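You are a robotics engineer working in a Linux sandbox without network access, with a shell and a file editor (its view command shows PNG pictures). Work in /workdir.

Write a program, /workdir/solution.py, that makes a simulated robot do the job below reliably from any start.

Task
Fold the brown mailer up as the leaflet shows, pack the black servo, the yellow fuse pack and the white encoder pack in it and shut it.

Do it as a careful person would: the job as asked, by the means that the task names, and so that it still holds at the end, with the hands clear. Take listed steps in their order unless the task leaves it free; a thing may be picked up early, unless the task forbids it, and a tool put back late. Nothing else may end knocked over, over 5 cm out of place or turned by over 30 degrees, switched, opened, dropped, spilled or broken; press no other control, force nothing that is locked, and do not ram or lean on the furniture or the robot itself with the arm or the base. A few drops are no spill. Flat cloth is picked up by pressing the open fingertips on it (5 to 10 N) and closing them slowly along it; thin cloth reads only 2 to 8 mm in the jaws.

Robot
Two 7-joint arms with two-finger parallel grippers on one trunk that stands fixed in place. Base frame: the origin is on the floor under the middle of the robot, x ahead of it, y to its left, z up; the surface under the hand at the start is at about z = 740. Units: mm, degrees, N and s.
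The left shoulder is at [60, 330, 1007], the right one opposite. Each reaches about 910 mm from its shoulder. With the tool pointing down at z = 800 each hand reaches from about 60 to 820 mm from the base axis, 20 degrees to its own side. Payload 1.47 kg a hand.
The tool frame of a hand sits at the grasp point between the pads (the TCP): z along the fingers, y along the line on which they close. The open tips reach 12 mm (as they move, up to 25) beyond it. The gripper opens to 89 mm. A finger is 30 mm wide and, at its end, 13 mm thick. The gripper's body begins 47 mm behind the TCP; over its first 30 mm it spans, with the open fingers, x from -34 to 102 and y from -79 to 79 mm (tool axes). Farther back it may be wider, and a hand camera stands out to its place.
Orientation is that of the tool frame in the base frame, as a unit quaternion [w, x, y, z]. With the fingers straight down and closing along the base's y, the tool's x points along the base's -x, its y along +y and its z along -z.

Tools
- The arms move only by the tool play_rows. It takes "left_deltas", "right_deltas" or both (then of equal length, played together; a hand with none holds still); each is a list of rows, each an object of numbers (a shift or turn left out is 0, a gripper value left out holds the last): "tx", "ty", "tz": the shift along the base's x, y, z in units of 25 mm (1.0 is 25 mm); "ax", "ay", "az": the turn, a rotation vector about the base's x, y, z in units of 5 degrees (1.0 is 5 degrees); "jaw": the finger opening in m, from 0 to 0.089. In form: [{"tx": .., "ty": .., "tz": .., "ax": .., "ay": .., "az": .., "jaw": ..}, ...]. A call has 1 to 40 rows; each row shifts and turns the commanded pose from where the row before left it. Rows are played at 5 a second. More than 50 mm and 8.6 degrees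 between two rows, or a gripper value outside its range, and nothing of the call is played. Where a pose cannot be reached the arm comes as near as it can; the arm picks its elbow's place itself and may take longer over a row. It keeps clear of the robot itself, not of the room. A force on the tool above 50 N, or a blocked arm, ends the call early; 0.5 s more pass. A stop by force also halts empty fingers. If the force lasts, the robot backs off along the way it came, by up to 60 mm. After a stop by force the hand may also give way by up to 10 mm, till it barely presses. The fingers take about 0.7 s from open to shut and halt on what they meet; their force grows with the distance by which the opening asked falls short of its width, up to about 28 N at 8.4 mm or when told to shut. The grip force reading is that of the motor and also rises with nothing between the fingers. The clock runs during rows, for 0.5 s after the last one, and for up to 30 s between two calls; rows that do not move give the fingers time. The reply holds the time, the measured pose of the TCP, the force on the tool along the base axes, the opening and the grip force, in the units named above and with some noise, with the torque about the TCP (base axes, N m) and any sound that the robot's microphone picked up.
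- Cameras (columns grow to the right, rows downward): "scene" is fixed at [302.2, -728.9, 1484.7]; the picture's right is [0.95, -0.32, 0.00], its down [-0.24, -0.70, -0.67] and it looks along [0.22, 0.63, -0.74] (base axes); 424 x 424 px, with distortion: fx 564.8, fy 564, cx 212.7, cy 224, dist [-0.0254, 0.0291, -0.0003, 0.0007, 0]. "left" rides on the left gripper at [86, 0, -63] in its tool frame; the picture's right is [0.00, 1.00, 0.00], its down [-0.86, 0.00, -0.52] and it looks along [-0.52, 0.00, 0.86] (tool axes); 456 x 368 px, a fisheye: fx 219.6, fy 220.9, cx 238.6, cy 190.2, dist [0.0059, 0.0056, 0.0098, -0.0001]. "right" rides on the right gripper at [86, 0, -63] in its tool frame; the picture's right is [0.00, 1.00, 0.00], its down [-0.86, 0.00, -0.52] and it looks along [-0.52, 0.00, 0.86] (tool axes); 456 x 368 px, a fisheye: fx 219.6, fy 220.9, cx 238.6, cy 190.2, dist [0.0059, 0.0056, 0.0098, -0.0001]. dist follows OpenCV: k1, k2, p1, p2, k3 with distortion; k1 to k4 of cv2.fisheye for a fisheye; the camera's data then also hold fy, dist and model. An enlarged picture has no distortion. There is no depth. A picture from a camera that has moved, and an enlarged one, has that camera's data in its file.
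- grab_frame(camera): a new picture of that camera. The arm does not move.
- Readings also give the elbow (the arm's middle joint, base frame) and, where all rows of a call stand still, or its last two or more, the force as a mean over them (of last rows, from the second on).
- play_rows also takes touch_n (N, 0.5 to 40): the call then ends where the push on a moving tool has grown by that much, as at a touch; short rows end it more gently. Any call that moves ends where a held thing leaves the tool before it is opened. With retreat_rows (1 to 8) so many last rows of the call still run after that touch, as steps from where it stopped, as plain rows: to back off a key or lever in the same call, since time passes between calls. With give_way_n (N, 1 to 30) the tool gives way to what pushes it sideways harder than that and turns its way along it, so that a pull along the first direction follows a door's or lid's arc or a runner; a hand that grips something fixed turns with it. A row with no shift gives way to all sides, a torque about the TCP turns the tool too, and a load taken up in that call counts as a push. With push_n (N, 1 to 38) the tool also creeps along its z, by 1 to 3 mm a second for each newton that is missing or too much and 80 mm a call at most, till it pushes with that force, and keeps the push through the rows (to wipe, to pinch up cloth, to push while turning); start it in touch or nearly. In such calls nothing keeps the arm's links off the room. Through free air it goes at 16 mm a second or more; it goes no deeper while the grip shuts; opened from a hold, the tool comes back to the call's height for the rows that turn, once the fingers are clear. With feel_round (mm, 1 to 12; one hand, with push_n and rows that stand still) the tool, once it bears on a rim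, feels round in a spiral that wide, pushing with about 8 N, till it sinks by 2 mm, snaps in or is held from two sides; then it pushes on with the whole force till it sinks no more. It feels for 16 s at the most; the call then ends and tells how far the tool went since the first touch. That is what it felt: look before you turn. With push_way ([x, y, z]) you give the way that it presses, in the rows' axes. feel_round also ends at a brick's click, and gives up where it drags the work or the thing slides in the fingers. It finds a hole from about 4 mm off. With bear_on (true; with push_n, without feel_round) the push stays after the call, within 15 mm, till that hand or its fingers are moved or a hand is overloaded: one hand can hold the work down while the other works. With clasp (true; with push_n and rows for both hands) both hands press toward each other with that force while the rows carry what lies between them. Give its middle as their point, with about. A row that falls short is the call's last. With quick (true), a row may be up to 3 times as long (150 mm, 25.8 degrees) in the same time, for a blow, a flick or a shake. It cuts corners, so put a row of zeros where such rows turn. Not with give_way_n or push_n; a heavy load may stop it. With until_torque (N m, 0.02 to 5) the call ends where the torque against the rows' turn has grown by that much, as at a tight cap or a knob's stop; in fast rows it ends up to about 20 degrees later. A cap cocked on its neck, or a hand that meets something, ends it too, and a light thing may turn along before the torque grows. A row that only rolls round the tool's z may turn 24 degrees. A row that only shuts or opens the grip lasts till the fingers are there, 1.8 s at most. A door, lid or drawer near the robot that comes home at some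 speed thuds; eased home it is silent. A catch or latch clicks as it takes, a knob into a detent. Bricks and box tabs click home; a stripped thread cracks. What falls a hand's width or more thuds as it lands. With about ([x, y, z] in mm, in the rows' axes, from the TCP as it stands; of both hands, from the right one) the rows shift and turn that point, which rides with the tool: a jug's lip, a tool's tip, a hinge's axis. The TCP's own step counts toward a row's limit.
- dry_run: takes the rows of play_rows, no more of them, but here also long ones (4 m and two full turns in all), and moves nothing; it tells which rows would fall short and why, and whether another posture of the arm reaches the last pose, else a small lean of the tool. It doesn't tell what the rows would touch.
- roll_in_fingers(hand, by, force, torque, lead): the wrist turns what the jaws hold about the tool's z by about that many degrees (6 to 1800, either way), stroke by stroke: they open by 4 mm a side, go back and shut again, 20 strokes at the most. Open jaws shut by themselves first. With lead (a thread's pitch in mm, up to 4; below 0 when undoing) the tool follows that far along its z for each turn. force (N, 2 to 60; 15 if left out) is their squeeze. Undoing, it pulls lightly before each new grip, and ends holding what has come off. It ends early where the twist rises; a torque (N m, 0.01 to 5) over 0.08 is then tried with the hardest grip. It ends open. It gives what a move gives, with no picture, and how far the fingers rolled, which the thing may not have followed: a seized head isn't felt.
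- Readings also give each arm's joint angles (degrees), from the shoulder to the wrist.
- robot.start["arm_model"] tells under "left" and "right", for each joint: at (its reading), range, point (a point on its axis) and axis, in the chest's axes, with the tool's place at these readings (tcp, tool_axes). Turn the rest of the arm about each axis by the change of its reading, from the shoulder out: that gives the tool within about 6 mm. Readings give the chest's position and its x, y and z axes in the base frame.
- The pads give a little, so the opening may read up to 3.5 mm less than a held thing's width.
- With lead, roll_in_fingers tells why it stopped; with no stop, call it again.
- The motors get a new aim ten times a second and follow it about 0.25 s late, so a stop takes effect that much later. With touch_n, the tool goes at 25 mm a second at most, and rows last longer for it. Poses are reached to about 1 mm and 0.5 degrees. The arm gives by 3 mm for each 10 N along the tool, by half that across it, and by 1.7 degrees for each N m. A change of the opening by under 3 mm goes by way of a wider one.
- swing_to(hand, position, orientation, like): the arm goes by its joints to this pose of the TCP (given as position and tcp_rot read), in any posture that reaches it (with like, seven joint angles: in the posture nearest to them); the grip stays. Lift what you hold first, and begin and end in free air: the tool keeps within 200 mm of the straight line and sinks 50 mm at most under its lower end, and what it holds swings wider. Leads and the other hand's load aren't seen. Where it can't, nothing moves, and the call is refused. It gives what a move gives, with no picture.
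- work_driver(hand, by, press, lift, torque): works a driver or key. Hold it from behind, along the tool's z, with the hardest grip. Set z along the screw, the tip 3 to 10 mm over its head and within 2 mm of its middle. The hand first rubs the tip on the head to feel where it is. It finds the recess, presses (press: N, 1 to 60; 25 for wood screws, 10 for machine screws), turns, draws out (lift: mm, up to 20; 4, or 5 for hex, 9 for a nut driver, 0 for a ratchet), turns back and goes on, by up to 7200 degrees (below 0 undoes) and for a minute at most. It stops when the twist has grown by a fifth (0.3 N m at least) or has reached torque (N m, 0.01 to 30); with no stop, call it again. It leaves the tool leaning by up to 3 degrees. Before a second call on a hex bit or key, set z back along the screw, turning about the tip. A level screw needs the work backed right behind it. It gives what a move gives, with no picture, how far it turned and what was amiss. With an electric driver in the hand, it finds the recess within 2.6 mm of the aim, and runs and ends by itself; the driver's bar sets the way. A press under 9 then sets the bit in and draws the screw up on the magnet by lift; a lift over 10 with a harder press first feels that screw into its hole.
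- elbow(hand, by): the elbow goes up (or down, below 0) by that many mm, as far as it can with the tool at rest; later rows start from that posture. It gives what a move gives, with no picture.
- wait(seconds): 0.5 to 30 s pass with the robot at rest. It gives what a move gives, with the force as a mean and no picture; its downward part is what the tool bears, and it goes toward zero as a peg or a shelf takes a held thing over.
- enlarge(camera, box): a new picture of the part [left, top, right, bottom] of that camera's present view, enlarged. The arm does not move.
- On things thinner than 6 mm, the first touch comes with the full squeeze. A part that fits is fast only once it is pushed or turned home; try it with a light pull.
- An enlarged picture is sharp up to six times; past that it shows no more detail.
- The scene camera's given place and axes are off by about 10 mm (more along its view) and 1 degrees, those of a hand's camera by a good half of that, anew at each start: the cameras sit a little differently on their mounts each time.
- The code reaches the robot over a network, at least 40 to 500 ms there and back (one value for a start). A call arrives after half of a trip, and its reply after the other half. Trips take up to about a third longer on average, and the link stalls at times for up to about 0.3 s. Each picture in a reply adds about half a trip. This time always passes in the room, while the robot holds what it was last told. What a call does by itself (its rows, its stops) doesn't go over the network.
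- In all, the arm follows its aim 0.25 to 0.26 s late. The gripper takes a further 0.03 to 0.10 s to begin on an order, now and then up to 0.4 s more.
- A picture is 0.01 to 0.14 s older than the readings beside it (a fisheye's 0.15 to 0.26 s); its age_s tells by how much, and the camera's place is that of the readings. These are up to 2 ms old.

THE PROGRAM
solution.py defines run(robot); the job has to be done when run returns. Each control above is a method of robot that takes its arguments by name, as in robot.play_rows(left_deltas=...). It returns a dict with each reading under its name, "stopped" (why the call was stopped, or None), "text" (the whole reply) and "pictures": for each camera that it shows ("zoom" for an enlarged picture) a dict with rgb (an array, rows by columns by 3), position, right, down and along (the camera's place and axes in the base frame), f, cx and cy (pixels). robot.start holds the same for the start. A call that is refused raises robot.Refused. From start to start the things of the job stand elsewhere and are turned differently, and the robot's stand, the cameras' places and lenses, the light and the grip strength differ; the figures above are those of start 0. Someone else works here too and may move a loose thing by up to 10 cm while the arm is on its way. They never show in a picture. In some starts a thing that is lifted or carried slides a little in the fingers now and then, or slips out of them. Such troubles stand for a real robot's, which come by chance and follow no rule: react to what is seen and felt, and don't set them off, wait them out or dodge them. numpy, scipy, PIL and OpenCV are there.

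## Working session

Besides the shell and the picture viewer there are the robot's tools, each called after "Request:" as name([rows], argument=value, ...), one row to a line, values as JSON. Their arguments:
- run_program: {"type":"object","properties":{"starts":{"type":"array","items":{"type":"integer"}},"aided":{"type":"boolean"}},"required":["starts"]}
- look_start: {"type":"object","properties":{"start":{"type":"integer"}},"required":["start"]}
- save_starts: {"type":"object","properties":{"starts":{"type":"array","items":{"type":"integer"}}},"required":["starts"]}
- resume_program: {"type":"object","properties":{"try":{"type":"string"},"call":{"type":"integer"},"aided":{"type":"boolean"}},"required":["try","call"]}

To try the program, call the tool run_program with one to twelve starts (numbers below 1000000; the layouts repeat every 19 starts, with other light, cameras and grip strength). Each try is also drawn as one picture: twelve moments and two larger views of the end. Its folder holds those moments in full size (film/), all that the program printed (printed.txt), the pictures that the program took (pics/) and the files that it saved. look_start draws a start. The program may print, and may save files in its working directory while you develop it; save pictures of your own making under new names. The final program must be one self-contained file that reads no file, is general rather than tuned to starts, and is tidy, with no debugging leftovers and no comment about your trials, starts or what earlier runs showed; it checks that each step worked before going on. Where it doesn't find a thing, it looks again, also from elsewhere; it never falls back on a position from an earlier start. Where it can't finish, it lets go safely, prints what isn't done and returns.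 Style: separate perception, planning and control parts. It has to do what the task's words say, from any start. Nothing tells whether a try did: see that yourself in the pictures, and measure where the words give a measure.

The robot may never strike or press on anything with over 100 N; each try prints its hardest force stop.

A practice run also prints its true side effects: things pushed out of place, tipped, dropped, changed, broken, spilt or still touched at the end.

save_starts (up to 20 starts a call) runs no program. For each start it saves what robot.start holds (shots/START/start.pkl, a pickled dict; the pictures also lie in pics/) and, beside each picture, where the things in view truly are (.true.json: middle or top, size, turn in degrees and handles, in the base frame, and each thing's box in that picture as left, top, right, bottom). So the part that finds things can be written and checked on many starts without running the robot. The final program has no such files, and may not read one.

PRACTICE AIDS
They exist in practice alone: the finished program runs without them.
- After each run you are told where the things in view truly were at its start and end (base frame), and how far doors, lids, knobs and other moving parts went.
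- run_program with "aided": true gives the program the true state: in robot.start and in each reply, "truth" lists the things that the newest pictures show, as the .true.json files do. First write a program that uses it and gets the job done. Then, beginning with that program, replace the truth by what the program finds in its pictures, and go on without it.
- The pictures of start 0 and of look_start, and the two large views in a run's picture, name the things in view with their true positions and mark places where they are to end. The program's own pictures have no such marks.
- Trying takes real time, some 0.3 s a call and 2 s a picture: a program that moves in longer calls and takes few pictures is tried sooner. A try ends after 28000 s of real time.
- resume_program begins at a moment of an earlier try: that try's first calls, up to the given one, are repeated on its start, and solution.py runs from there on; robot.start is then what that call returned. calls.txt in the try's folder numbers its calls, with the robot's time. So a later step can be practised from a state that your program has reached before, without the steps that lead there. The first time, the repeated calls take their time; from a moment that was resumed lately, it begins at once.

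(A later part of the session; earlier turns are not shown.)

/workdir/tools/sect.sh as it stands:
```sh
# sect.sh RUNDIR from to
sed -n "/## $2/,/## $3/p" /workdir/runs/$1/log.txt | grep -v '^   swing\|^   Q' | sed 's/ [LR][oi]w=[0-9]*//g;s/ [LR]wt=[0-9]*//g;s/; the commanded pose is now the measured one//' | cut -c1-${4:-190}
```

Request:
run_program(starts=[26,30,35,38,40,42], aided=true)

```text
start 26: the program ran to its end; ended at 660 s after 347 calls; force stops 3, the hardest at 57 N; side effects: none; picture: runs/060_start26/film.png
truly, at the start (base frame, mm): brown mailer middle [554.0, -49.0, 741.0], turned -102.0 degrees; black servo middle [540.0, 223.0, 750.0], turned -98.0 degrees; brown mailer inside top [558.0, -50.0, 743.0], turned -102.0 degrees; yellow fuse pack middle [662.0, 222.0, 748.0], turned 168.0 degrees; white encoder pack middle [507.0, -340.0, 749.0], turned -96.0 degrees; brown mailer right back ear middle [616.0, -174.0, 741.0], turned to 0.0 degrees (shut 90.0, open 0.0); brown mailer right inner wall middle [515.0, -234.0, 741.0], turned to 0.0 degrees (shut 90.0, open 0.0); brown mailer right wall top middle [522.0, -201.0, 741.0], turned to 0.0 degrees (shut 90.0, open 0.0); brown mailer right lid wing middle [705.0, -183.0, 741.0], turned to 0.0 degrees (shut 90.0, open 0.0); brown mailer right outer wall middle [529.0, -166.0, 741.0], turned to -0.0 degrees (shut 90.0, open 0.0); brown mailer back wall middle [640.0, -67.0, 741.0], turned to -0.0 degrees (shut 90.0, open 0.0); brown mailer right front ear middle [447.0, -139.0, 741.0], turned to -0.0 degrees (shut 90.0, open 0.0); brown mailer lid middle [725.0, -85.0, 741.0], turned to -0.0 degrees (shut 90.0, open 0.0); brown mailer left front ear middle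 [492.0, 76.0, 741.0], turned to -0.0 degrees (shut 90.0, open 0.0); brown mailer left inner wall middle [593.0, 136.0, 741.0], turned to 0.0 degrees (shut 90.0, open 0.0); brown mailer left wall top middle [586.0, 103.0, 741.0], turned to 0.0 degrees (shut 90.0, open 0.0)
truly, at the end (base frame, mm): brown mailer middle [455.0, -39.0, 741.0], turned -99.0 degrees; black servo middle [588.0, 299.0, 750.0], turned -153.0 degrees; brown mailer inside top [459.0, -39.0, 743.0], turned -99.0 degrees; yellow fuse pack middle [662.0, 222.0, 748.0], turned 168.0 degrees; white encoder pack middle [507.0, -340.0, 749.0], turned -96.0 degrees; brown mailer tuck flap middle [572.0, -57.0, 932.0], turned to 0.0 degrees (shut 90.0, open 0.0); brown mailer left inner wall middle [474.0, 84.0, 828.0], turned to 1.8 degrees (shut 90.0, open 0.0); brown mailer left lid wing middle [563.0, 46.0, 854.0], turned to 0.1 degrees (shut 90.0, open 0.0); brown mailer lid middle [547.0, -53.0, 854.0], turned to 1.2 degrees (shut 90.0, open 0.0); brown mailer right lid wing middle [531.0, -152.0, 854.0], turned to 0.2 degrees (shut 90.0, open 0.0); brown mailer left wall top middle [475.0, 88.0, 794.0], turned to 43.8 degrees (shut 90.0, open 0.0); brown mailer left front ear middle [434.0, 49.0, 774.0], turned to 93.6 degrees (shut 90.0, open 0.0); brown mailer front wall middle [396.0, -29.0, 773.0], turned to 85.2 degrees (shut 90.0, open 0.0); brown mailer left back ear middle [510.0, 36.0, 778.0], turned to 94.9 degrees (shut 90.0, open 0.0); brown mailer left outer wall middle [472.0, 68.0, 766.0], turned to 50.7 degrees (shut 90.0, open 0.0); brown mailer back wall middle [520.0, -49.0, 771.0], turned to 71.2 degrees (shut 90.0, open 0.0)
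truly, parts that move: brown mailer right back ear turns from 90 (shut) to 0 (open) degrees: 0 at the start, -0.3 to 161 on the way, 90.8 at the end; brown mailer right inner wall turns from 90 (shut) to 0 (open) degrees: 0 at the start, 0 to 0.9 on the way, 0.9 at the end; brown mailer right wall top turns from 90 (shut) to 0 (open) degrees: 0 at the start, 0 to 1.1 on the way, 1 at the end; brown mailer right lid wing turns from 90 (shut) to 0 (open) degrees: 0 at the start, 0 to 0.3 on the way, 0.2 at the end; brown mailer right outer wall turns from 90 (shut) to 0 (open) degrees: -0 at the start, -0 to 7.5 on the way, 0 at the end; brown mailer back wall turns from 90 (shut) to 0 (open) degrees: -0 at the start, -0 to 91.1 on the way, 71.2 at the end; brown mailer right front ear turns from 90 (shut) to 0 (open) degrees: -0 at the start, -26.2 to 163.3 on the way, 92.2 at the end; brown mailer lid turns from 90 (shut) to 0 (open) degrees: -0 at the start, -1.6 to 7.4 on the way, 1.2 at the end
The trial failure of the side
The attempt to roll the left side in didn't take.
Setback while trying to roll the left side in: stopped in row 3 (left hand): the force on the tool passed its limit at 57 N (the readings are from after the stop); the co
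Setback while trying to roll the left side in: stopped in row 4 (left hand): the force on the tool passed its limit at 57 N (the readings are from after the stop); the co
Setback while trying to roll the left side in: stopped in row 4 (left hand): the force on the tool passed its limit at 56 N (the readings are from after the stop); the co
Stopped: couldn't roll the left side in. Not done: roll the left side in; roll the right side in; pack the black servo; pack the yellow fuse pack; pack the white encoder

start 30: the program ran to its end; ended at 724 s after 370 calls; force stops 0; side effects: none; picture: runs/060_start30/film.png
truly, at the start (base frame, mm): brown mailer middle [412.0, -31.0, 741.0], turned -97.0 degrees; black servo middle [370.0, 215.0, 750.0], turned 97.0 degrees; brown mailer inside top [416.0, -32.0, 743.0], turned -97.0 degrees; yellow fuse pack middle [469.0, 246.0, 748.0], turned 25.0 degrees; white encoder pack middle [479.0, -317.0, 749.0], turned 18.0 degrees; brown mailer right lid wing middle [572.0, -153.0, 741.0], turned to 0.0 degrees (shut 90.0, open 0.0); brown mailer right back ear middle [484.0, -151.0, 741.0], turned to 0.0 degrees (shut 90.0, open 0.0); brown mailer lid middle [585.0, -54.0, 741.0], turned to -0.0 degrees (shut 90.0, open 0.0); brown mailer left inner wall middle [436.0, 156.0, 741.0], turned to 0.0 degrees (shut 90.0, open 0.0); brown mailer tuck flap middle [667.0, -64.0, 741.0], turned to -0.0 degrees (shut 90.0, open 0.0); brown mailer left wall top middle [432.0, 122.0, 741.0], turned to 0.0 degrees (shut 90.0, open 0.0); brown mailer right inner wall middle [388.0, -219.0, 741.0], turned to 0.0 degrees (shut 90.0, open 0.0); brown mailer right wall top middle [392.0, -185.0, 741.0], turned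 to 0.0 degrees (shut 90.0, open 0.0); mailer leaflet middle [803.0, -53.0, 873.0], turned -92.0 degrees; brown mailer right outer wall middle [396.0, -150.0, 741.0], turned to -0.0 degrees (shut 90.0, open 0.0); brown mailer left outer wall middle [427.0, 88.0, 741.0], turned to -0.0 degrees (shut 90.0, open 0.0)
truly, at the end (base frame, mm): brown mailer middle [448.0, -22.0, 741.0], turned -89.0 degrees; black servo middle [576.0, 279.0, 750.0], turned 29.0 degrees; brown mailer inside top [452.0, -22.0, 743.0], turned -89.0 degrees; yellow fuse pack middle [478.0, 320.0, 748.0], turned 120.0 degrees; white encoder pack middle [479.0, -317.0, 749.0], turned 18.0 degrees; brown mailer tuck flap middle [514.0, -21.0, 942.0], turned to 0.0 degrees (shut 90.0, open 0.0); brown mailer right lid wing middle [513.0, -121.0, 860.0], turned to 0.2 degrees (shut 90.0, open 0.0); brown mailer left lid wing middle [508.0, 80.0, 860.0], turned to 0.1 degrees (shut 90.0, open 0.0); brown mailer left wall top middle [446.0, 63.0, 805.0], turned to 85.8 degrees (shut 90.0, open 0.0); brown mailer lid middle [511.0, -21.0, 859.0], turned to 1.3 degrees (shut 90.0, open 0.0); brown mailer left front ear middle [412.0, 62.0, 774.0], turned to 89.5 degrees (shut 90.0, open 0.0); brown mailer left outer wall middle [446.0, 67.0, 773.0], turned to 89.5 degrees (shut 90.0, open 0.0); brown mailer left inner wall middle [446.0, 59.0, 774.0], turned to 93.6 degrees (shut 90.0, open 0.0); brown mailer front wall middle [389.0, -23.0, 773.0], turned to 85.0 degrees (shut 90.0, open 0.0); brown mailer right back ear middle [483.0, -106.0, 773.0], turned to 89.5 degrees (shut 90.0, open 0.0); brown mailer right front ear middle [416.0, -106.0, 774.0], turned to 92.8 degrees (shut 90.0, open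 0.0)
truly, parts that move: brown mailer right lid wing turns from 90 (shut) to 0 (open) degrees: 0 at the start, 0 to 0.3 on the way, 0.2 at the end; brown mailer right back ear turns from 90 (shut) to 0 (open) degrees: 0 at the start, -0.9 to 157.8 on the way, 89.5 at the end; brown mailer lid turns from 90 (shut) to 0 (open) degrees: -0 at the start, -0.5 to 7.2 on the way, 1.3 at the end; brown mailer left inner wall turns from 90 (shut) to 0 (open) degrees: 0 at the start, 0 to 108.9 on the way, 93.6 at the end; brown mailer tuck flap turns from 90 (shut) to 0 (open) degrees: -0 at the start, -0.2 to 0.4 on the way, 0 at the end; brown mailer left wall top turns from 90 (shut) to 0 (open) degrees: 0 at the start, -0.2 to 98.7 on the way, 85.8 at the end; brown mailer right inner wall turns from 90 (shut) to 0 (open) degrees: 0 at the start, 0 to 0.4 on the way, 0.3 at the end; brown mailer right wall top turns from 90 (shut) to 0 (open) degrees: 0 at the start, 0 to 0.9 on the way, 0.9 at the end
The trial failure of the side
The attempt to roll the left side in didn't take.
The attempt to roll the left side in didn't take.
The attempt to roll the left side in didn't take.
The attempt to roll the left side in didn't take.
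Stopped: couldn't roll the left side in. Not done: roll the left side in; roll the right side in; pack the black servo; pack the yellow fuse pack; pack the white encoder

start 35: the program ran to its end; ended at 798 s after 382 calls; force stops 0; side effects: mailer front is still touched; picture: runs/060_start35/film.png
truly, at the start (base frame, mm): brown mailer middle [470.0, -2.0, 741.0], turned -73.0 degrees; black servo middle [423.0, 255.0, 750.0], turned -151.0 degrees; brown mailer inside top [474.0, -1.0, 743.0], turned -73.0 degrees; yellow fuse pack middle [505.0, 242.0, 748.0], turned 174.0 degrees; white encoder pack middle [513.0, -372.0, 749.0], turned 179.0 degrees; brown mailer right inner wall middle [527.0, -182.0, 741.0], turned to 0.0 degrees (shut 90.0, open 0.0); brown mailer right wall top middle [516.0, -150.0, 741.0], turned to 0.0 degrees (shut 90.0, open 0.0); brown mailer right outer wall middle [506.0, -116.0, 741.0], turned to -0.0 degrees (shut 90.0, open 0.0); brown mailer left wall top middle [424.0, 146.0, 741.0], turned to 0.0 degrees (shut 90.0, open 0.0); brown mailer left inner wall middle [413.0, 179.0, 741.0], turned to 0.0 degrees (shut 90.0, open 0.0); brown mailer right front ear middle [420.0, -133.0, 741.0], turned to -0.0 degrees (shut 90.0, open 0.0); brown mailer left outer wall middle [434.0, 113.0, 741.0], turned to -0.0 degrees (shut 90.0, open 0.0); brown mailer right back ear middle [586.0, -81.0, 741.0], turned to 0.0 degrees (shut 90.0, open 0.0); brown mailer left back ear middle [520.0, 129.0, 741.0], turned to 0.0 degrees (shut 90.0, open 0.0); brown mailer left front ear middle [354.0, 77.0, 741.0], turned to -0.0 degrees (shut 90.0, open 0.0); brown mailer left lid wing middle [607.0, 146.0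, 741.0], turned to 0.0 degrees (shut 90.0, open 0.0)
truly, at the end (base frame, mm): brown mailer middle [243.0, 161.0, 719.0], turned -90.0 degrees; black servo middle [583.0, 316.0, 750.0], turned -150.0 degrees; brown mailer inside top [245.0, 161.0, 722.0], turned -90.0 degrees; yellow fuse pack middle [459.0, 306.0, 748.0], turned 120.0 degrees; white encoder pack middle [513.0, -372.0, 749.0], turned 179.0 degrees; brown mailer tuck flap middle [268.0, 161.0, 948.0], turned to 0.4 degrees (shut 90.0, open 0.0); brown mailer left lid wing middle [278.0, 261.0, 866.0], turned to 0.1 degrees (shut 90.0, open 0.0); brown mailer lid middle [278.0, 161.0, 866.0], turned to 0.2 degrees (shut 90.0, open 0.0); brown mailer right lid wing middle [278.0, 61.0, 866.0], turned to 0.2 degrees (shut 90.0, open 0.0); brown mailer left inner wall middle [203.0, 309.0, 784.0], turned to -4.1 degrees (shut 90.0, open 0.0); brown mailer left back ear middle [263.0, 246.0, 776.0], turned to 89.3 degrees (shut 90.0, open 0.0); brown mailer back wall middle [287.0, 161.0, 780.0], turned to 64.9 degrees (shut 90.0, open 0.0); brown mailer left wall top middle [220.0, 299.0, 756.0], turned to 37.4 degrees (shut 90.0, open 0.0); brown mailer right back ear middle [263.0, 76.0, 776.0], turned to 89.2 degrees (shut 90.0, open 0.0); brown mailer left outer wall middle [232.0, 274.0, 736.0], turned to 39.0 degrees (shut 90.0, open 0.0); brown mailer left front ear middle [199.0, 246.0, 728.0], turned to 89.1 degrees (shut 90.0, open 0.0)
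truly, parts that move: brown mailer right inner wall turns from 90 (shut) to 0 (open) degrees: 0 at the start, -0.2 to 1.1 on the way, 1.1 at the end; brown mailer right wall top turns from 90 (shut) to 0 (open) degrees: 0 at the start, 0 to 0.7 on the way, 0.7 at the end; brown mailer right outer wall turns from 90 (shut) to 0 (open) degrees: -0 at the start, -0 to 7.8 on the way, 0.4 at the end; brown mailer left wall top turns from 90 (shut) to 0 (open) degrees: 0 at the start, -0.3 to 126.1 on the way, 37.4 at the end; brown mailer left inner wall turns from 90 (shut) to 0 (open) degrees: 0 at the start, -23.3 to 74 on the way, -4.1 at the end; brown mailer right front ear turns from 90 (shut) to 0 (open) degrees: -0 at the start, -35 to 164.9 on the way, 92.8 at the end; brown mailer left outer wall turns from 90 (shut) to 0 (open) degrees: -0 at the start, -0.1 to 90.5 on the way, 39 at the end; brown mailer right back ear turns from 90 (shut) to 0 (open) degrees: 0 at the start, 0 to 159 on the way, 89.2 at the end
The trial failure of the side
Setback while trying to roll the left side in: the mailer isn't to be made out
The attempt to roll the left side in didn't take.
Setback while trying to roll the left side in: the mailer isn't to be made out
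Setback while trying to roll the left side in: the left hand fell short
Stopped: couldn't roll the left side in. Not done: roll the left side in; roll the right side in; pack the black servo; pack the yellow fuse pack; pack the white encoder

start 38: the program ran to its end; ended at 678 s after 338 calls; force stops 0; side effects: none; picture: runs/060_start38/film.png
truly, at the start (base frame, mm): brown mailer middle [356.0, -134.0, 741.0], turned -90.0 degrees; black servo middle [473.0, 146.0, 750.0], turned -175.0 degrees; brown mailer inside top [360.0, -134.0, 743.0], turned -90.0 degrees; yellow fuse pack middle [428.0, 229.0, 748.0], turned -87.0 degrees; white encoder pack middle [274.0, -335.0, 749.0], turned 87.0 degrees; brown mailer left inner wall middle [354.0, 55.0, 741.0], turned to 0.0 degrees (shut 90.0, open 0.0); brown mailer left wall top middle [355.0, 21.0, 741.0], turned to 0.0 degrees (shut 90.0, open 0.0); brown mailer left back ear middle [442.0, -23.0, 741.0], turned to 0.0 degrees (shut 90.0, open 0.0); brown mailer left outer wall middle [355.0, -14.0, 741.0], turned to -0.0 degrees (shut 90.0, open 0.0); brown mailer left lid wing middle [530.0, -32.0, 741.0], turned to 0.0 degrees (shut 90.0, open 0.0); brown mailer left front ear middle [268.0, -24.0, 741.0], turned to -0.0 degrees (shut 90.0, open 0.0); brown mailer right outer wall middle [357.0, -254.0, 741.0], turned to -0.0 degrees (shut 90.0, open 0.0); brown mailer right wall top middle [357.0, -289.0, 741.0], turned to 0.0 degrees (shut 90.0, open 0.0); brown mailer right back ear middle [444.0, -243.0, 741.0], turned to 0.0 degrees (shut 90.0, open 0.0); brown mailer right inner wall middle [358.0, -323.0, 741.0], turned to 0.0 degrees (shut 90.0, open 0.0); brown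 mailer back wall middle [444.0, -133.0, 741.0], turned to -0.0 degrees (shut 90.0, open 0.0)
truly, at the end (base frame, mm): brown mailer middle [359.0, 28.0, 794.0], turned -94.0 degrees; black servo middle [558.0, 279.0, 750.0], turned -151.0 degrees; yellow fuse pack middle [441.0, 298.0, 748.0], turned -61.0 degrees; white encoder pack middle [559.0, -341.0, 749.0], turned 60.0 degrees; brown mailer left front ear middle [381.0, 112.0, 841.0], turned to 88.7 degrees (shut 90.0, open 0.0); brown mailer front wall middle [363.0, 28.0, 863.0], turned to 79.4 degrees (shut 90.0, open 0.0); brown mailer right front ear middle [371.0, -57.0, 842.0], turned to 91.1 degrees (shut 90.0, open 0.0); brown mailer left inner wall middle [437.0, 171.0, 822.0], turned to -4.6 degrees (shut 90.0, open 0.0); brown mailer left wall top middle [405.0, 165.0, 810.0], turned to 43.6 degrees (shut 90.0, open 0.0); brown mailer left outer wall middle [383.0, 140.0, 801.0], turned to 36.9 degrees (shut 90.0, open 0.0); brown mailer right inner wall middle [348.0, -161.0, 795.0], turned to 0.8 degrees (shut 90.0, open 0.0); brown mailer right wall top middle [349.0, -127.0, 794.0], turned to 0.7 degrees (shut 90.0, open 0.0); brown mailer right outer wall middle [351.0, -92.0, 794.0], turned to 0.1 degrees (shut 90.0, open 0.0); brown mailer left back ear middle [416.0, 110.0, 767.0], turned to 89.0 degrees (shut 90.0, open 0.0); brown mailer right back ear middle [405.0, -59.0, 767.0], turned to 92.0 degrees (shut 90.0, open 0.0); brown mailer left lid wing middle [505.0, 119.0, 742.0], turned to 0.4 degrees (shut 90.0, open 0.0)
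truly, parts that move: brown mailer left inner wall turns from 90 (shut) to 0 (open) degrees: 0 at the start, -21.4 to 76.5 on the way, -4.6 at the end; brown mailer left wall top turns from 90 (shut) to 0 (open) degrees: 0 at the start, -0.3 to 115.8 on the way, 43.6 at the end; brown mailer left back ear turns from 90 (shut) to 0 (open) degrees: 0 at the start, -1.4 to 164.2 on the way, 89 at the end; brown mailer left outer wall turns from 90 (shut) to 0 (open) degrees: -0 at the start, -0.1 to 90.5 on the way, 36.9 at the end; brown mailer left lid wing turns from 90 (shut) to 0 (open) degrees: 0 at the start, 0 to 0.4 on the way, 0.4 at the end; brown mailer left front ear turns from 90 (shut) to 0 (open) degrees: -0 at the start, -27.9 to 165.7 on the way, 88.7 at the end; brown mailer right outer wall turns from 90 (shut) to 0 (open) degrees: -0 at the start, -0.3 to 9.1 on the way, 0.1 at the end; brown mailer right wall top turns from 90 (shut) to 0 (open) degrees: 0 at the start, 0 to 1.2 on the way, 0.7 at the end
The trial failure of the side
Setback while trying to roll the left side in: the mailer isn't to be made out
Setback while trying to roll the left side in: the mailer isn't to be made out
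Setback while trying to roll the left side in: the mailer isn't to be made out
Setback while trying to roll the left side in: the mailer isn't to be made out
Stopped: couldn't roll the left side in. Not done: roll the left side in; roll the right side in; pack the black servo; pack the yellow fuse pack; pack the white encoder

start 40: the program ran to its end; ended at 650 s after 395 calls; force stops 0; side effects: none; picture: runs/060_start40/film.png
truly, at the start (base frame, mm): brown mailer middle [370.0, 71.0, 741.0], turned -95.0 degrees; black servo middle [630.0, 319.0, 750.0], turned 90.0 degrees; brown mailer inside top [374.0, 71.0, 743.0], turned -95.0 degrees; yellow fuse pack middle [548.0, 302.0, 748.0], turned 38.0 degrees; white encoder pack middle [505.0, -306.0, 749.0], turned -89.0 degrees; brown mailer left inner wall middle [387.0, 260.0, 741.0], turned to 0.0 degrees (shut 90.0, open 0.0); brown mailer left wall top middle [384.0, 226.0, 741.0], turned to 0.0 degrees (shut 90.0, open 0.0); brown mailer right back ear middle [446.0, -46.0, 741.0], turned to 0.0 degrees (shut 90.0, open 0.0); brown mailer left outer wall middle [381.0, 191.0, 741.0], turned to -0.0 degrees (shut 90.0, open 0.0); brown mailer right inner wall middle [352.0, -117.0, 741.0], turned to 0.0 degrees (shut 90.0, open 0.0); brown mailer right wall top middle [355.0, -83.0, 741.0], turned to 0.0 degrees (shut 90.0, open 0.0); brown mailer right outer wall middle [358.0, -48.0, 741.0], turned to -0.0 degrees (shut 90.0, open 0.0); brown mailer left back ear middle [466.0, 173.0, 741.0], turned to 0.0 degrees (shut 90.0, open 0.0); brown mailer right lid wing middle [534.0, -45.0, 741.0], turned to 0.0 degrees (shut 90.0, open 0.0); brown mailer left front ear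 middle [294.0, 189.0, 741.0], turned to -0.0 degrees (shut 90.0, open 0.0); brown mailer left lid wing middle [553.0, 155.0, 741.0], turned to 0.0 degrees (shut 90.0, open 0.0)
truly, at the end (base frame, mm): brown mailer middle [363.0, 15.0, 741.0], turned -87.0 degrees; black servo middle [630.0, 319.0, 750.0], turned 90.0 degrees; brown mailer inside top [367.0, 16.0, 743.0], turned -87.0 degrees; yellow fuse pack middle [548.0, 302.0, 748.0], turned 38.0 degrees; white encoder pack middle [505.0, -306.0, 749.0], turned -89.0 degrees; brown mailer tuck flap middle [428.0, 18.0, 942.0], turned to 0.1 degrees (shut 90.0, open 0.0); brown mailer left lid wing middle [421.0, 118.0, 860.0], turned to 0.1 degrees (shut 90.0, open 0.0); brown mailer right lid wing middle [430.0, -82.0, 860.0], turned to 0.2 degrees (shut 90.0, open 0.0); brown mailer right wall top middle [367.0, -70.0, 805.0], turned to 87.9 degrees (shut 90.0, open 0.0); brown mailer lid middle [425.0, 18.0, 859.0], turned to 1.3 degrees (shut 90.0, open 0.0); brown mailer right outer wall middle [367.0, -73.0, 773.0], turned to 89.5 degrees (shut 90.0, open 0.0); brown mailer right inner wall middle [367.0, -66.0, 774.0], turned to 91.5 degrees (shut 90.0, open 0.0); brown mailer left wall top middle [359.0, 101.0, 805.0], turned to 80.8 degrees (shut 90.0, open 0.0); brown mailer right back ear middle [400.0, -68.0, 773.0], turned to 89.5 degrees (shut 90.0, open 0.0); brown mailer front wall middle [305.0, 13.0, 773.0], turned to 86.1 degrees (shut 90.0, open 0.0); brown mailer left back ear middle [393.0, 102.0, 773.0], turned to 89.5 degrees (shut 90.0, open 0.0)
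truly, parts that move: brown mailer left inner wall turns from 90 (shut) to 0 (open) degrees: 0 at the start, -9.8 to 109.3 on the way, 98.5 at the end; brown mailer left wall top turns from 90 (shut) to 0 (open) degrees: 0 at the start, -0.3 to 108.8 on the way, 80.8 at the end; brown mailer right back ear turns from 90 (shut) to 0 (open) degrees: 0 at the start, 0 to 161.7 on the way, 89.5 at the end; brown mailer left outer wall turns from 90 (shut) to 0 (open) degrees: -0 at the start, -0 to 90.5 on the way, 89.6 at the end; brown mailer right inner wall turns from 90 (shut) to 0 (open) degrees: 0 at the start, -0.2 to 108.8 on the way, 91.5 at the end; brown mailer right wall top turns from 90 (shut) to 0 (open) degrees: 0 at the start, 0 to 98.1 on the way, 87.9 at the end; brown mailer right outer wall turns from 90 (shut) to 0 (open) degrees: -0 at the start, -0.1 to 90.4 on the way, 89.5 at the end; brown mailer left back ear turns from 90 (shut) to 0 (open) degrees: 0 at the start, -1.3 to 166.4 on the way, 89.5 at the end
The trial failure of the side
Setback while trying to roll the left side in: the mailer isn't to be made out
The trial failure of the side
The attempt to roll the right side in didn't take.
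The attempt to roll the right side in didn't take.
The attempt to roll the right side in didn't take.
The attempt to roll the right side in didn't take.
Stopped: couldn't roll the right side in. Not done: roll the right side in; pack the black servo; pack the yellow fuse pack; pack the white encoder pack; fold the left li

start 42: the program ran to its end; ended at 1269 s after 674 calls; force stops 0; side effects: none; picture: runs/060_start42/film.png
truly, at the start (base frame, mm): brown mailer middle [559.0, -42.0, 741.0], turned -124.0 degrees; black servo middle [548.0, 271.0, 750.0], turned 51.0 degrees; brown mailer inside top [562.0, -44.0, 743.0], turned -124.0 degrees; yellow fuse pack middle [459.0, 298.0, 748.0], turned 174.0 degrees; white encoder pack middle [555.0, -302.0, 749.0], turned 59.0 degrees; brown mailer right inner wall middle [453.0, -199.0, 741.0], turned to 0.0 degrees (shut 90.0, open 0.0); brown mailer right wall top middle [472.0, -170.0, 741.0], turned to 0.0 degrees (shut 90.0, open 0.0); brown mailer right outer wall middle [491.0, -142.0, 741.0], turned to -0.0 degrees (shut 90.0, open 0.0); brown mailer right front ear middle [425.0, -85.0, 741.0], turned to -0.0 degrees (shut 90.0, open 0.0); brown mailer right back ear middle [569.0, -182.0, 741.0], turned to 0.0 degrees (shut 90.0, open 0.0); brown mailer front wall middle [486.0, 7.0, 741.0], turned to 0.0 degrees (shut 90.0, open 0.0); brown mailer left front ear middle [548.0, 97.0, 741.0], turned to -0.0 degrees (shut 90.0, open 0.0); brown mailer back wall middle [632.0, -91.0, 741.0], turned to -0.0 degrees (shut 90.0, open 0.0); brown mailer right lid wing middle [647.0, -223.0, 741.0], turned to 0.0 degrees (shut 90.0, open 0.0); brown mailer left wall top middle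 [645.0, 86.0, 741.0], turned to 0.0 degrees (shut 90.0, open 0.0); brown mailer left outer wall middle [626.0, 57.0, 741.0], turned to -0.0 degrees (shut 90.0, open 0.0)
truly, at the end (base frame, mm): brown mailer middle [531.0, -48.0, 741.0], turned -95.0 degrees; black servo middle [526.0, -85.0, 753.0], turned -6.0 degrees; brown mailer inside top [535.0, -49.0, 743.0], turned -95.0 degrees; yellow fuse pack middle [555.0, -19.0, 751.0], turned 86.0 degrees; white encoder pack middle [505.0, -19.0, 752.0], turned 87.0 degrees; brown mailer tuck flap middle [473.0, -43.0, 868.0], turned to 41.7 degrees (shut 90.0, open 0.0); brown mailer right lid wing middle [523.0, -125.0, 819.0], turned to 88.9 degrees (shut 90.0, open 0.0); brown mailer left lid wing middle [537.0, 27.0, 819.0], turned to 92.9 degrees (shut 90.0, open 0.0); brown mailer right wall top middle [523.0, -133.0, 805.0], turned to 84.5 degrees (shut 90.0, open 0.0); brown mailer left wall top middle [539.0, 37.0, 805.0], turned to 85.0 degrees (shut 90.0, open 0.0); brown mailer lid middle [545.0, -49.0, 837.0], turned to 54.3 degrees (shut 90.0, open 0.0); brown mailer left front ear middle [505.0, 40.0, 773.0], turned to 89.5 degrees (shut 90.0, open 0.0); brown mailer right outer wall middle [523.0, -136.0, 773.0], turned to 89.6 degrees (shut 90.0, open 0.0); brown mailer right inner wall middle [524.0, -129.0, 774.0], turned to 94.8 degrees (shut 90.0, open 0.0); brown mailer left outer wall middle [539.0, 40.0, 773.0], turned to 89.6 degrees (shut 90.0, open 0.0); brown mailer left inner wall middle [538.0, 33.0, 774.0], turned to 94.3 degrees (shut 90.0, open 0.0)
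truly, parts that move: brown mailer right inner wall turns from 90 (shut) to 0 (open) degrees: 0 at the start, -0.2 to 109.4 on the way, 94.8 at the end; brown mailer right wall top turns from 90 (shut) to 0 (open) degrees: 0 at the start, 0 to 98.2 on the way, 84.5 at the end; brown mailer right outer wall turns from 90 (shut) to 0 (open) degrees: -0 at the start, -0 to 90.5 on the way, 89.6 at the end; brown mailer right front ear turns from 90 (shut) to 0 (open) degrees: -0 at the start, -22.6 to 161.1 on the way, 89.5 at the end; brown mailer right back ear turns from 90 (shut) to 0 (open) degrees: 0 at the start, 0 to 161.7 on the way, 89.4 at the end; brown mailer front wall turns from 90 (shut) to 0 (open) degrees: 0 at the start, 0 to 144.6 on the way, 85.8 at the end; brown mailer left front ear turns from 90 (shut) to 0 (open) degrees: -0 at the start, -22.6 to 163.9 on the way, 89.5 at the end; brown mailer back wall turns from 90 (shut) to 0 (open) degrees: -0 at the start, -0 to 91.2 on the way, 88.9 at the end
The trial failure of the side
The attempt to roll the left side in didn't take.
The trial failure of the side
The attempt to roll the right side in didn't take.
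Setback while trying to pack the yellow fuse pack: stopped in row 2 (left hand): the held thing left the tool; the commanded pose is now the measured one
Setback while trying to pack the yellow fuse pack: stopped in row 20 (left hand): the held thing left the tool; the commanded pose is now the measured one
The trial failure of the lid
The attempt to shut the lid didn't take.
The attempt to shut the lid didn't take.
The attempt to shut the lid didn't take.
The attempt to shut the lid didn't take.
Stopped: couldn't shut the lid. Not done: shut the lid
```

```bash
cd /workdir; grep -h '^   E ' runs/060_*/log.txt | cut -c1-110; for s in 26 30 40 42; do echo "== $s"; sed -n "/trial failure of the side/,/## pack the black/p" runs/060_start$s/log.txt | grep -v '^   swing\|^   Q' | sed 's/ [LR][fb]e[=+-][0-9]*//g;s/; the commanded.*//;s/ | err \[[^]]*\]/ |/;s/(the readings.*//' | cut -c1-150 | head -16; done
```

```text
   E right bw67 e-0 | bw80 e28 g0 | bw78 e48 g0 | bw81 e67 g0 | bw76 e92 g0
   E left bw58 e-1 | bw58 e30 g0 | bw58 e48 g0 | bw58 e68 g0 | bw76 e94 g0
   E right bw66 e-1 | bw78 e28 g0 | bw77 e48 g0 | bw81 e66 g0 | bw75 e91 g0
   E left bw57 e2 | bw81 e29 g0 | bw58 e48 g0 | bw58 e67 g0 | bw75 e92 g0
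   E right bw69 e0 | bw78 e28 g0 | bw76 e49 g0 | bw80 e66 g0 | bw75 e91 g0
   E left bw57 e1 | bw83 e29 g0 | bw81 e48 g0 | bw82 e71 g0 | bw76 e95 g0
   E right bw68 e0 | bw79 e28 g0 | bw78 e47 g0 | bw84 e66 g0 | bw80 e93 g0
   E left bw60 e1 | bw76 e30 g0 | bw74 e49 g0 | bw82 e68 g0 | bw78 e91 g0
   E right bw69 e0 | bw81 e29 g0 | bw80 e47 g0 | bw81 e65 g0 | bw76 e90 g0
   E left bw57 e0 | bw80 e30 g0 | bw79 e48 g0 | bw81 e67 g0 | bw76 e91 g0
   E right bw69 e0 | bw76 e29 g0 | bw74 e48 g0 | bw81 e66 g0 | bw77 e93 g0
   E left bw60 e-0 | bw81 e28 g0 | bw79 e49 g0 | bw61 e67 g0 | bw77 e92 g0
== 26
The trial failure of the side left 0
  v29 t505 ag0.70 (491.5,13.9,1.7) bw=83 fw=86 Low=90 Lwt=84 Liw=96 | bw+12 Low+41 Lwt+54 Liw+97
The attempt to roll the left side in didn't take.
  v30 t515 ag0.64 (455.1,-19.7,1.5) bw=69 fw=86 Low=48 Lwt=52 Liw=46 | Lwt+20 Liw+47
  v31 t525 ag0.86 (455.5,-18.0,1.5) bw=69 fw=86 Low=48 Lwt=52 Liw=46 | Lwt+20 Liw+47
  v32 t532 ag0.60 (454.0,-19.2,2.0) bw=87 fw=87 Low=48 Lwt=52 Liw=46 | Lwt+20 Liw+47
   ! t543 [] [[-4.0, 5.0, 40.0], [0.0, -5.0, 6.0]]
   ! t545 ['stopped in row 3 (left hand): the force on the tool passed its limit at 57 N 
Setback while trying to roll the left side in: stopped in row 3 (left hand): the force on the tool passed its limit at 57 N 
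  v33 t565 ag0.77 (455.9,-29.5,-1.6) bw=71 fw=87 Low=48 Lwt=52 Liw=46 | Lwt+13 Liw+46
  v34 t574 ag0.75 (460.1,-30.4,-2.3) bw=72 fw=87 Low=48 Lwt=52 Liw=46 | Lwt+13 Liw+46
  v35 t583 ag0.65 (456.9,-29.7,-1.4) bw=87 fw=87 Low=48 Lwt=52 Liw=46 | Lwt+13 Liw+46
   ! t594 [] [[-6.0, 2.0, 36.0], [1.0, -4.0, 2.0]]
   ! t595 ['stopped in row 4 (left hand): the force on the tool passed its limit at 57 N 
Setback while trying to roll the left side in: stopped in row 4 (left hand): the force on the tool passed its limit at 57 N 
  v36 t616 ag0.78 (455.8,-35.9,-5.4) bw=71 fw=87 Low=48 Lwt=52 Liw=46 | Lwt+13 Liw+46
== 30
The trial failure of the side left 2
   ! t543 ['stopped in row 3 (left hand): the held thing left the tool
   ! t546 ['stopped in row 3 (left hand): the held thing left the tool
  v30 t560 ag0.90 (468.0,-20.0,-0.1) bw=88 fw=83 Low=90 Lwt=84 Liw=96 | Lwt+4 Liw-4
The attempt to roll the left side in didn't take.
  v31 t568 ag0.97 (464.8,-20.1,0.6) bw=87 fw=84 Low=90 Lwt=84 Liw=96 | Lwt+4 Liw-4
  v32 t577 ag0.85 (464.8,-19.2,0.6) bw=87 fw=86 Low=90 Lwt=84 Liw=96 | Lwt+4 Liw-4
   ! t584 ['heard: click, click'] 
  v33 t584 ag0.89 (460.0,-20.4,0.5) bw=88 fw=86 Low=90 Lwt=84 Liw=96 | Lwt+4
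  v34 t612 ag0.97 (458.2,-20.9,0.7) bw=87 fw=86 Low=90 Lwt=84 Liw=96 |
The attempt to roll the left side in didn't take.
  v35 t620 ag0.97 (457.9,-20.7,0.9) bw=87 fw=86 Low=90 Lwt=84 Liw=96 |
  v36 t629 ag0.91 (457.5,-19.9,1.0) bw=87 fw=86 Low=90 Lwt=84 Liw=96 | 
  v37 t636 ag0.88 (455.3,-20.9,0.7) bw=88 fw=86 Low=90 Lwt=84 Liw=96 |
  v38 t664 ag0.96 (454.4,-22.0,1.0) bw=87 fw=86 Low=90 Lwt=84 Liw=96 |
The attempt to roll the left side in didn't take.
== 40
The trial failure of the side left 0
  v23 t391 LOST (375.9,-7.9,-0.3) bw=71 fw=86 Low=50 Lwt=27 Liw=-1 tuck=1 lid=1
Setback while trying to roll the left side in: the mailer isn't to be made out
  v24 t404 ag0.84 (368.9,14.5,2.0) bw=63 fw=87 Low=22 | Low-18 Lwt-25
  v25 t415 ag0.77 (371.4,13.5,2.0) bw=63 fw=85 Low=22 | Low-18 Lwt-25
  v26 t422 ag0.50 (376.7,13.8,1.8) bw=90 fw=83 Low=22 | bw+4
   ! t445 ['stopped in row 5 (left hand): the held thing left the tool
   ! t457 ['heard: click, click'] 
  v27 t462 ag0.95 (368.9,13.0,2.3) bw=87 fw=84 Low=90 Lwt=84 Liw=96 |
## roll the right side in t462
  v28 t472 ag0.89 (369.1,13.7,1.9) bw=88 fw=84 Low=90 Lwt=84 Liw=96 | 
  v29 t478 ag0.92 (369.1,13.3,1.2) bw=89 fw=84 Low=90 Lwt=84 Liw=96 |
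The trial failure of the side right 2
   ! t498 ['stopped in row 4 (right hand): the held thing left the tool
   ! t501 ['stopped in row 3 (right hand): the held thing left the tool
  v30 t511 ag0.86 (368.2,16.1,2.4) bw=88 fw=85 Low=90 Lwt=84 Liw=96 Row=90 Rwt=84 Riw=96 | Rwt+4 Riw-4
== 42
The trial failure of the side left 2
   ! t474 ['stopped in row 4 (left hand): the held thing left the tool
   ! t475 ['stopped in row 3 (left hand): the held thing left the tool
  v26 t489 ag0.94 (477.0,-20.4,-2.8) bw=86 fw=86 Low=90 Lwt=84 Liw=96 | Lwt+4 Liw-4
The attempt to roll the left side in didn't take.
  v27 t497 ag0.98 (476.7,-20.3,-2.7) bw=87 fw=86 Low=90 Lwt=84 Liw=96 | Lwt+4 Liw-4
  v28 t506 ag0.87 (481.1,-19.7,-3.7) bw=87 fw=84 Low=90 Lwt=84 Liw=96 | Lwt+4 Liw-4
  v29 t512 ag0.94 (476.4,-18.3,-3.7) bw=88 fw=85 Low=90 Lwt=84 Liw=96 | Lwt+4 Liw-4
   ! t518 ['heard: click, click'] 
  v30 t539 ag0.93 (475.9,-19.2,-3.4) bw=87 fw=86 Low=90 Lwt=84 Liw=96 |
## roll the right side in t539
  v31 t548 ag0.94 (477.7,-18.3,-3.6) bw=88 fw=85 Low=90 Lwt=84 Liw=96 | 
  v32 t555 ag0.96 (475.9,-18.9,-3.8) bw=89 fw=84 Low=90 Lwt=84 Liw=96 | 
The trial failure of the side right 2
  v33 t592 ag0.94 (476.5,-18.2,-3.2) bw=87 fw=85 Low=90 Lwt=84 Liw=96 Row=90 Rwt=84 Riw=96 | Rwt+5 Riw-5
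The attempt to roll the right side in didn't take.
```

```bash
cd /workdir; for s in 35 38; do echo "== $s"; sed -n "/trial failure of the side/,/## pack the black/p" runs/060_start$s/log.txt | grep -v '^   swing\|^   Q' | sed 's/ [LR][fb]e[=+-][0-9]*//g;s/; the commanded.*//;s/(the readings.*//' | cut -c1-150 | head -5; done; sed -n "/## shut/,\$p" runs/060_start42/log.txt | grep -v '^   swing\|^   Q' | sed 's/ [LR][fb]e[=+-][0-9]*//g;s/ [LR][oi]w[=+-][0-9]*//g;s/ [LR]wt[=+-][0-9]*//g' | cut -c1-130 | head -26
```

```text
== 35
The trial failure of the side left 1
   ! t567 ['stopped in row 3 (left hand): the held thing left the tool
   ! t571 ['stopped in row 3 (left hand): the held thing left the tool
  v31 t589 LOST (383.8,-27.8,-0.4) bw=72 fw=87 Low=47 Lwt=32 tuck=1 lid=1
Setback while trying to roll the left side in: the mailer isn't to be made out
== 38
The trial failure of the side left 1
   ! t557 ['stopped in row 4 (left hand): the held thing left the tool
  v32 t577 LOST (392.9,-30.0,0.5) bw=72 fw=86 Low=46 Lwt=32 tuck=1 lid=1
Setback while trying to roll the left side in: the mailer isn't to be made out
  v33 t592 ag0.73 (389.5,-6.7,-1.4) bw=64 fw=87 Low=48 Lwt=52 Liw=46 | err [0.  0.3 0.4] Low+9 Lwt+17 Liw+45
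## shut the lid t959
The trial failure of the lid 80
  v70 t977 ag0.99 (472.6,-15.8,-3.7) Llidg=94 Rlidg=95 bw=84 fw=86 tuck=45 | err [ 0.9 -0.1 -0.1] Rlidg+9
   S l1   d(-0.8 0.1 0.1) bw84 lid1 tuck45 wg 93 87 tip-fw(97,154) [[0, 0, 0], [0, 0, 0]]
   S r1   d(-0.6 -0.4 -0.2) bw84 lid1 tuck45 wg 93 87 tip-fw(97,154) [[-1, 3, 13], [0, 0, 0]]
   S r15  d(-0.6 -0.6 -0.1) bw91 lid25 tuck88 wg 93 87 tip-fw(13,77) [[0, 2, 12], [-1, 0, 2]]
   S r8   d(-0.5 -0.8 -0.1) bw91 lid64 tuck92 wg 93 88 tip-fw(-10,-5) [[0, 3, 12], [-1, 1, 1]]
   S r4   d(-0.4 -1.0 -0.0) bw91 lid64 tuck76 wg 93 88 tip-fw(-23,2) [[0, 2, 12], [-1, 0, 2]]
   S r3   d(-1.1 -4.3 -1.2) bw91 lid84 tuck48 wg 93 89 tip-fw(-38,-28) [[0, 2, 0], [0, -1, 5]]
  v71 t1032 ag0.95 (469.0,-20.8,-5.4) Llidg=94 Rlidg=95 bw=89 fw=86 tuck=88 lid=53 | err [-0.4  0.3  0. ] Rlidg+7 tuck+41
The attempt to shut the lid didn't take.
  v72 t1036 ag0.95 (469.0,-21.2,-5.8) Llidg=94 Rlidg=95 bw=91 fw=86 tuck=64 lid=50 | err [-0.9 -0.  -0.3] Rlidg+7 tuck+16
  v73 t1052 ag0.97 (469.9,-21.6,-5.7) Llidg=94 Rlidg=95 bw=91 fw=85 tuck=62 lid=49 | err [ 0.1 -0.5 -0.3] Rlidg+7 tuck+15
   S l1   d(0.0 0.5 0.4) bw91 lid50 tuck47 wg 93 95 tip-fw(-29,61) [[0, -1, -1], [0, 0, 0]]
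   S r1   d(0.2 0.2 0.1) bw91 lid50 tuck48 wg 93 95 tip-fw(-29,60) [[-1, 3, 13], [0, 0, 0]]
   S r15  d(17.9 -7.7 1.1) bw90 lid65 tuck65 wg 93 95 tip-fw(-30,11) [[2, 1, 0], [-1, 0, 2]]
   S r8   d(23.4 -8.3 0.6) bw90 lid77 tuck60 wg 93 95 tip-fw(-33,-16) [[-1, -1, 0], [-2, -1, 1]]
   S r4   d(23.7 -8.3 0.5) bw90 lid73 tuck53 wg 93 95 tip-fw(-37,-2) [[0, 0, 0], [0, 0, 1]]
   S r3   d(23.5 -8.4 0.5) bw91 lid86 tuck36 wg 93 95 tip-fw(-44,-22) [[0, 0, 0], [1, -2, 6]]
  v74 t1107 ag0.96 (492.0,-30.2,-5.8) Llidg=94 Rlidg=95 bw=89 fw=85 tuck=88 lid=55 | err [-0.   0.1 -0.2] Rlidg+7 tuck+46
The attempt to shut the lid didn't take.
  v75 t1110 ag0.95 (492.0,-30.8,-5.8) Llidg=94 Rlidg=95 bw=91 fw=86 tuck=64 lid=53 | err [-0.5 -0.4 -0.1] Rlidg+7 tuck+22
  v76 t1126 ag0.93 (492.4,-30.7,-5.8) Llidg=94 Rlidg=95 bw=91 fw=85 tuck=63 lid=53 | err [-0.1 -0.4 -0.3] Rlidg+7 tuck+21
   S l1   d(0.0 0.5 0.3) bw91 lid53 tuck42 wg 93 95 tip-fw(-32,60) [[-1, 0, -1], [-1, 1, 0]]
   S r1   d(0.1 0.4 0.2) bw91 lid54 tuck47 wg 93 95 tip-fw(-32,53) [[0, 2, 13], [0, 0, 1]]
   S r15  d(18.7 -7.3 -0.0) bw91 lid67 tuck61 wg 93 95 tip-fw(-33,5) [[0, -1, -1], [-1, 0, 0]]
```

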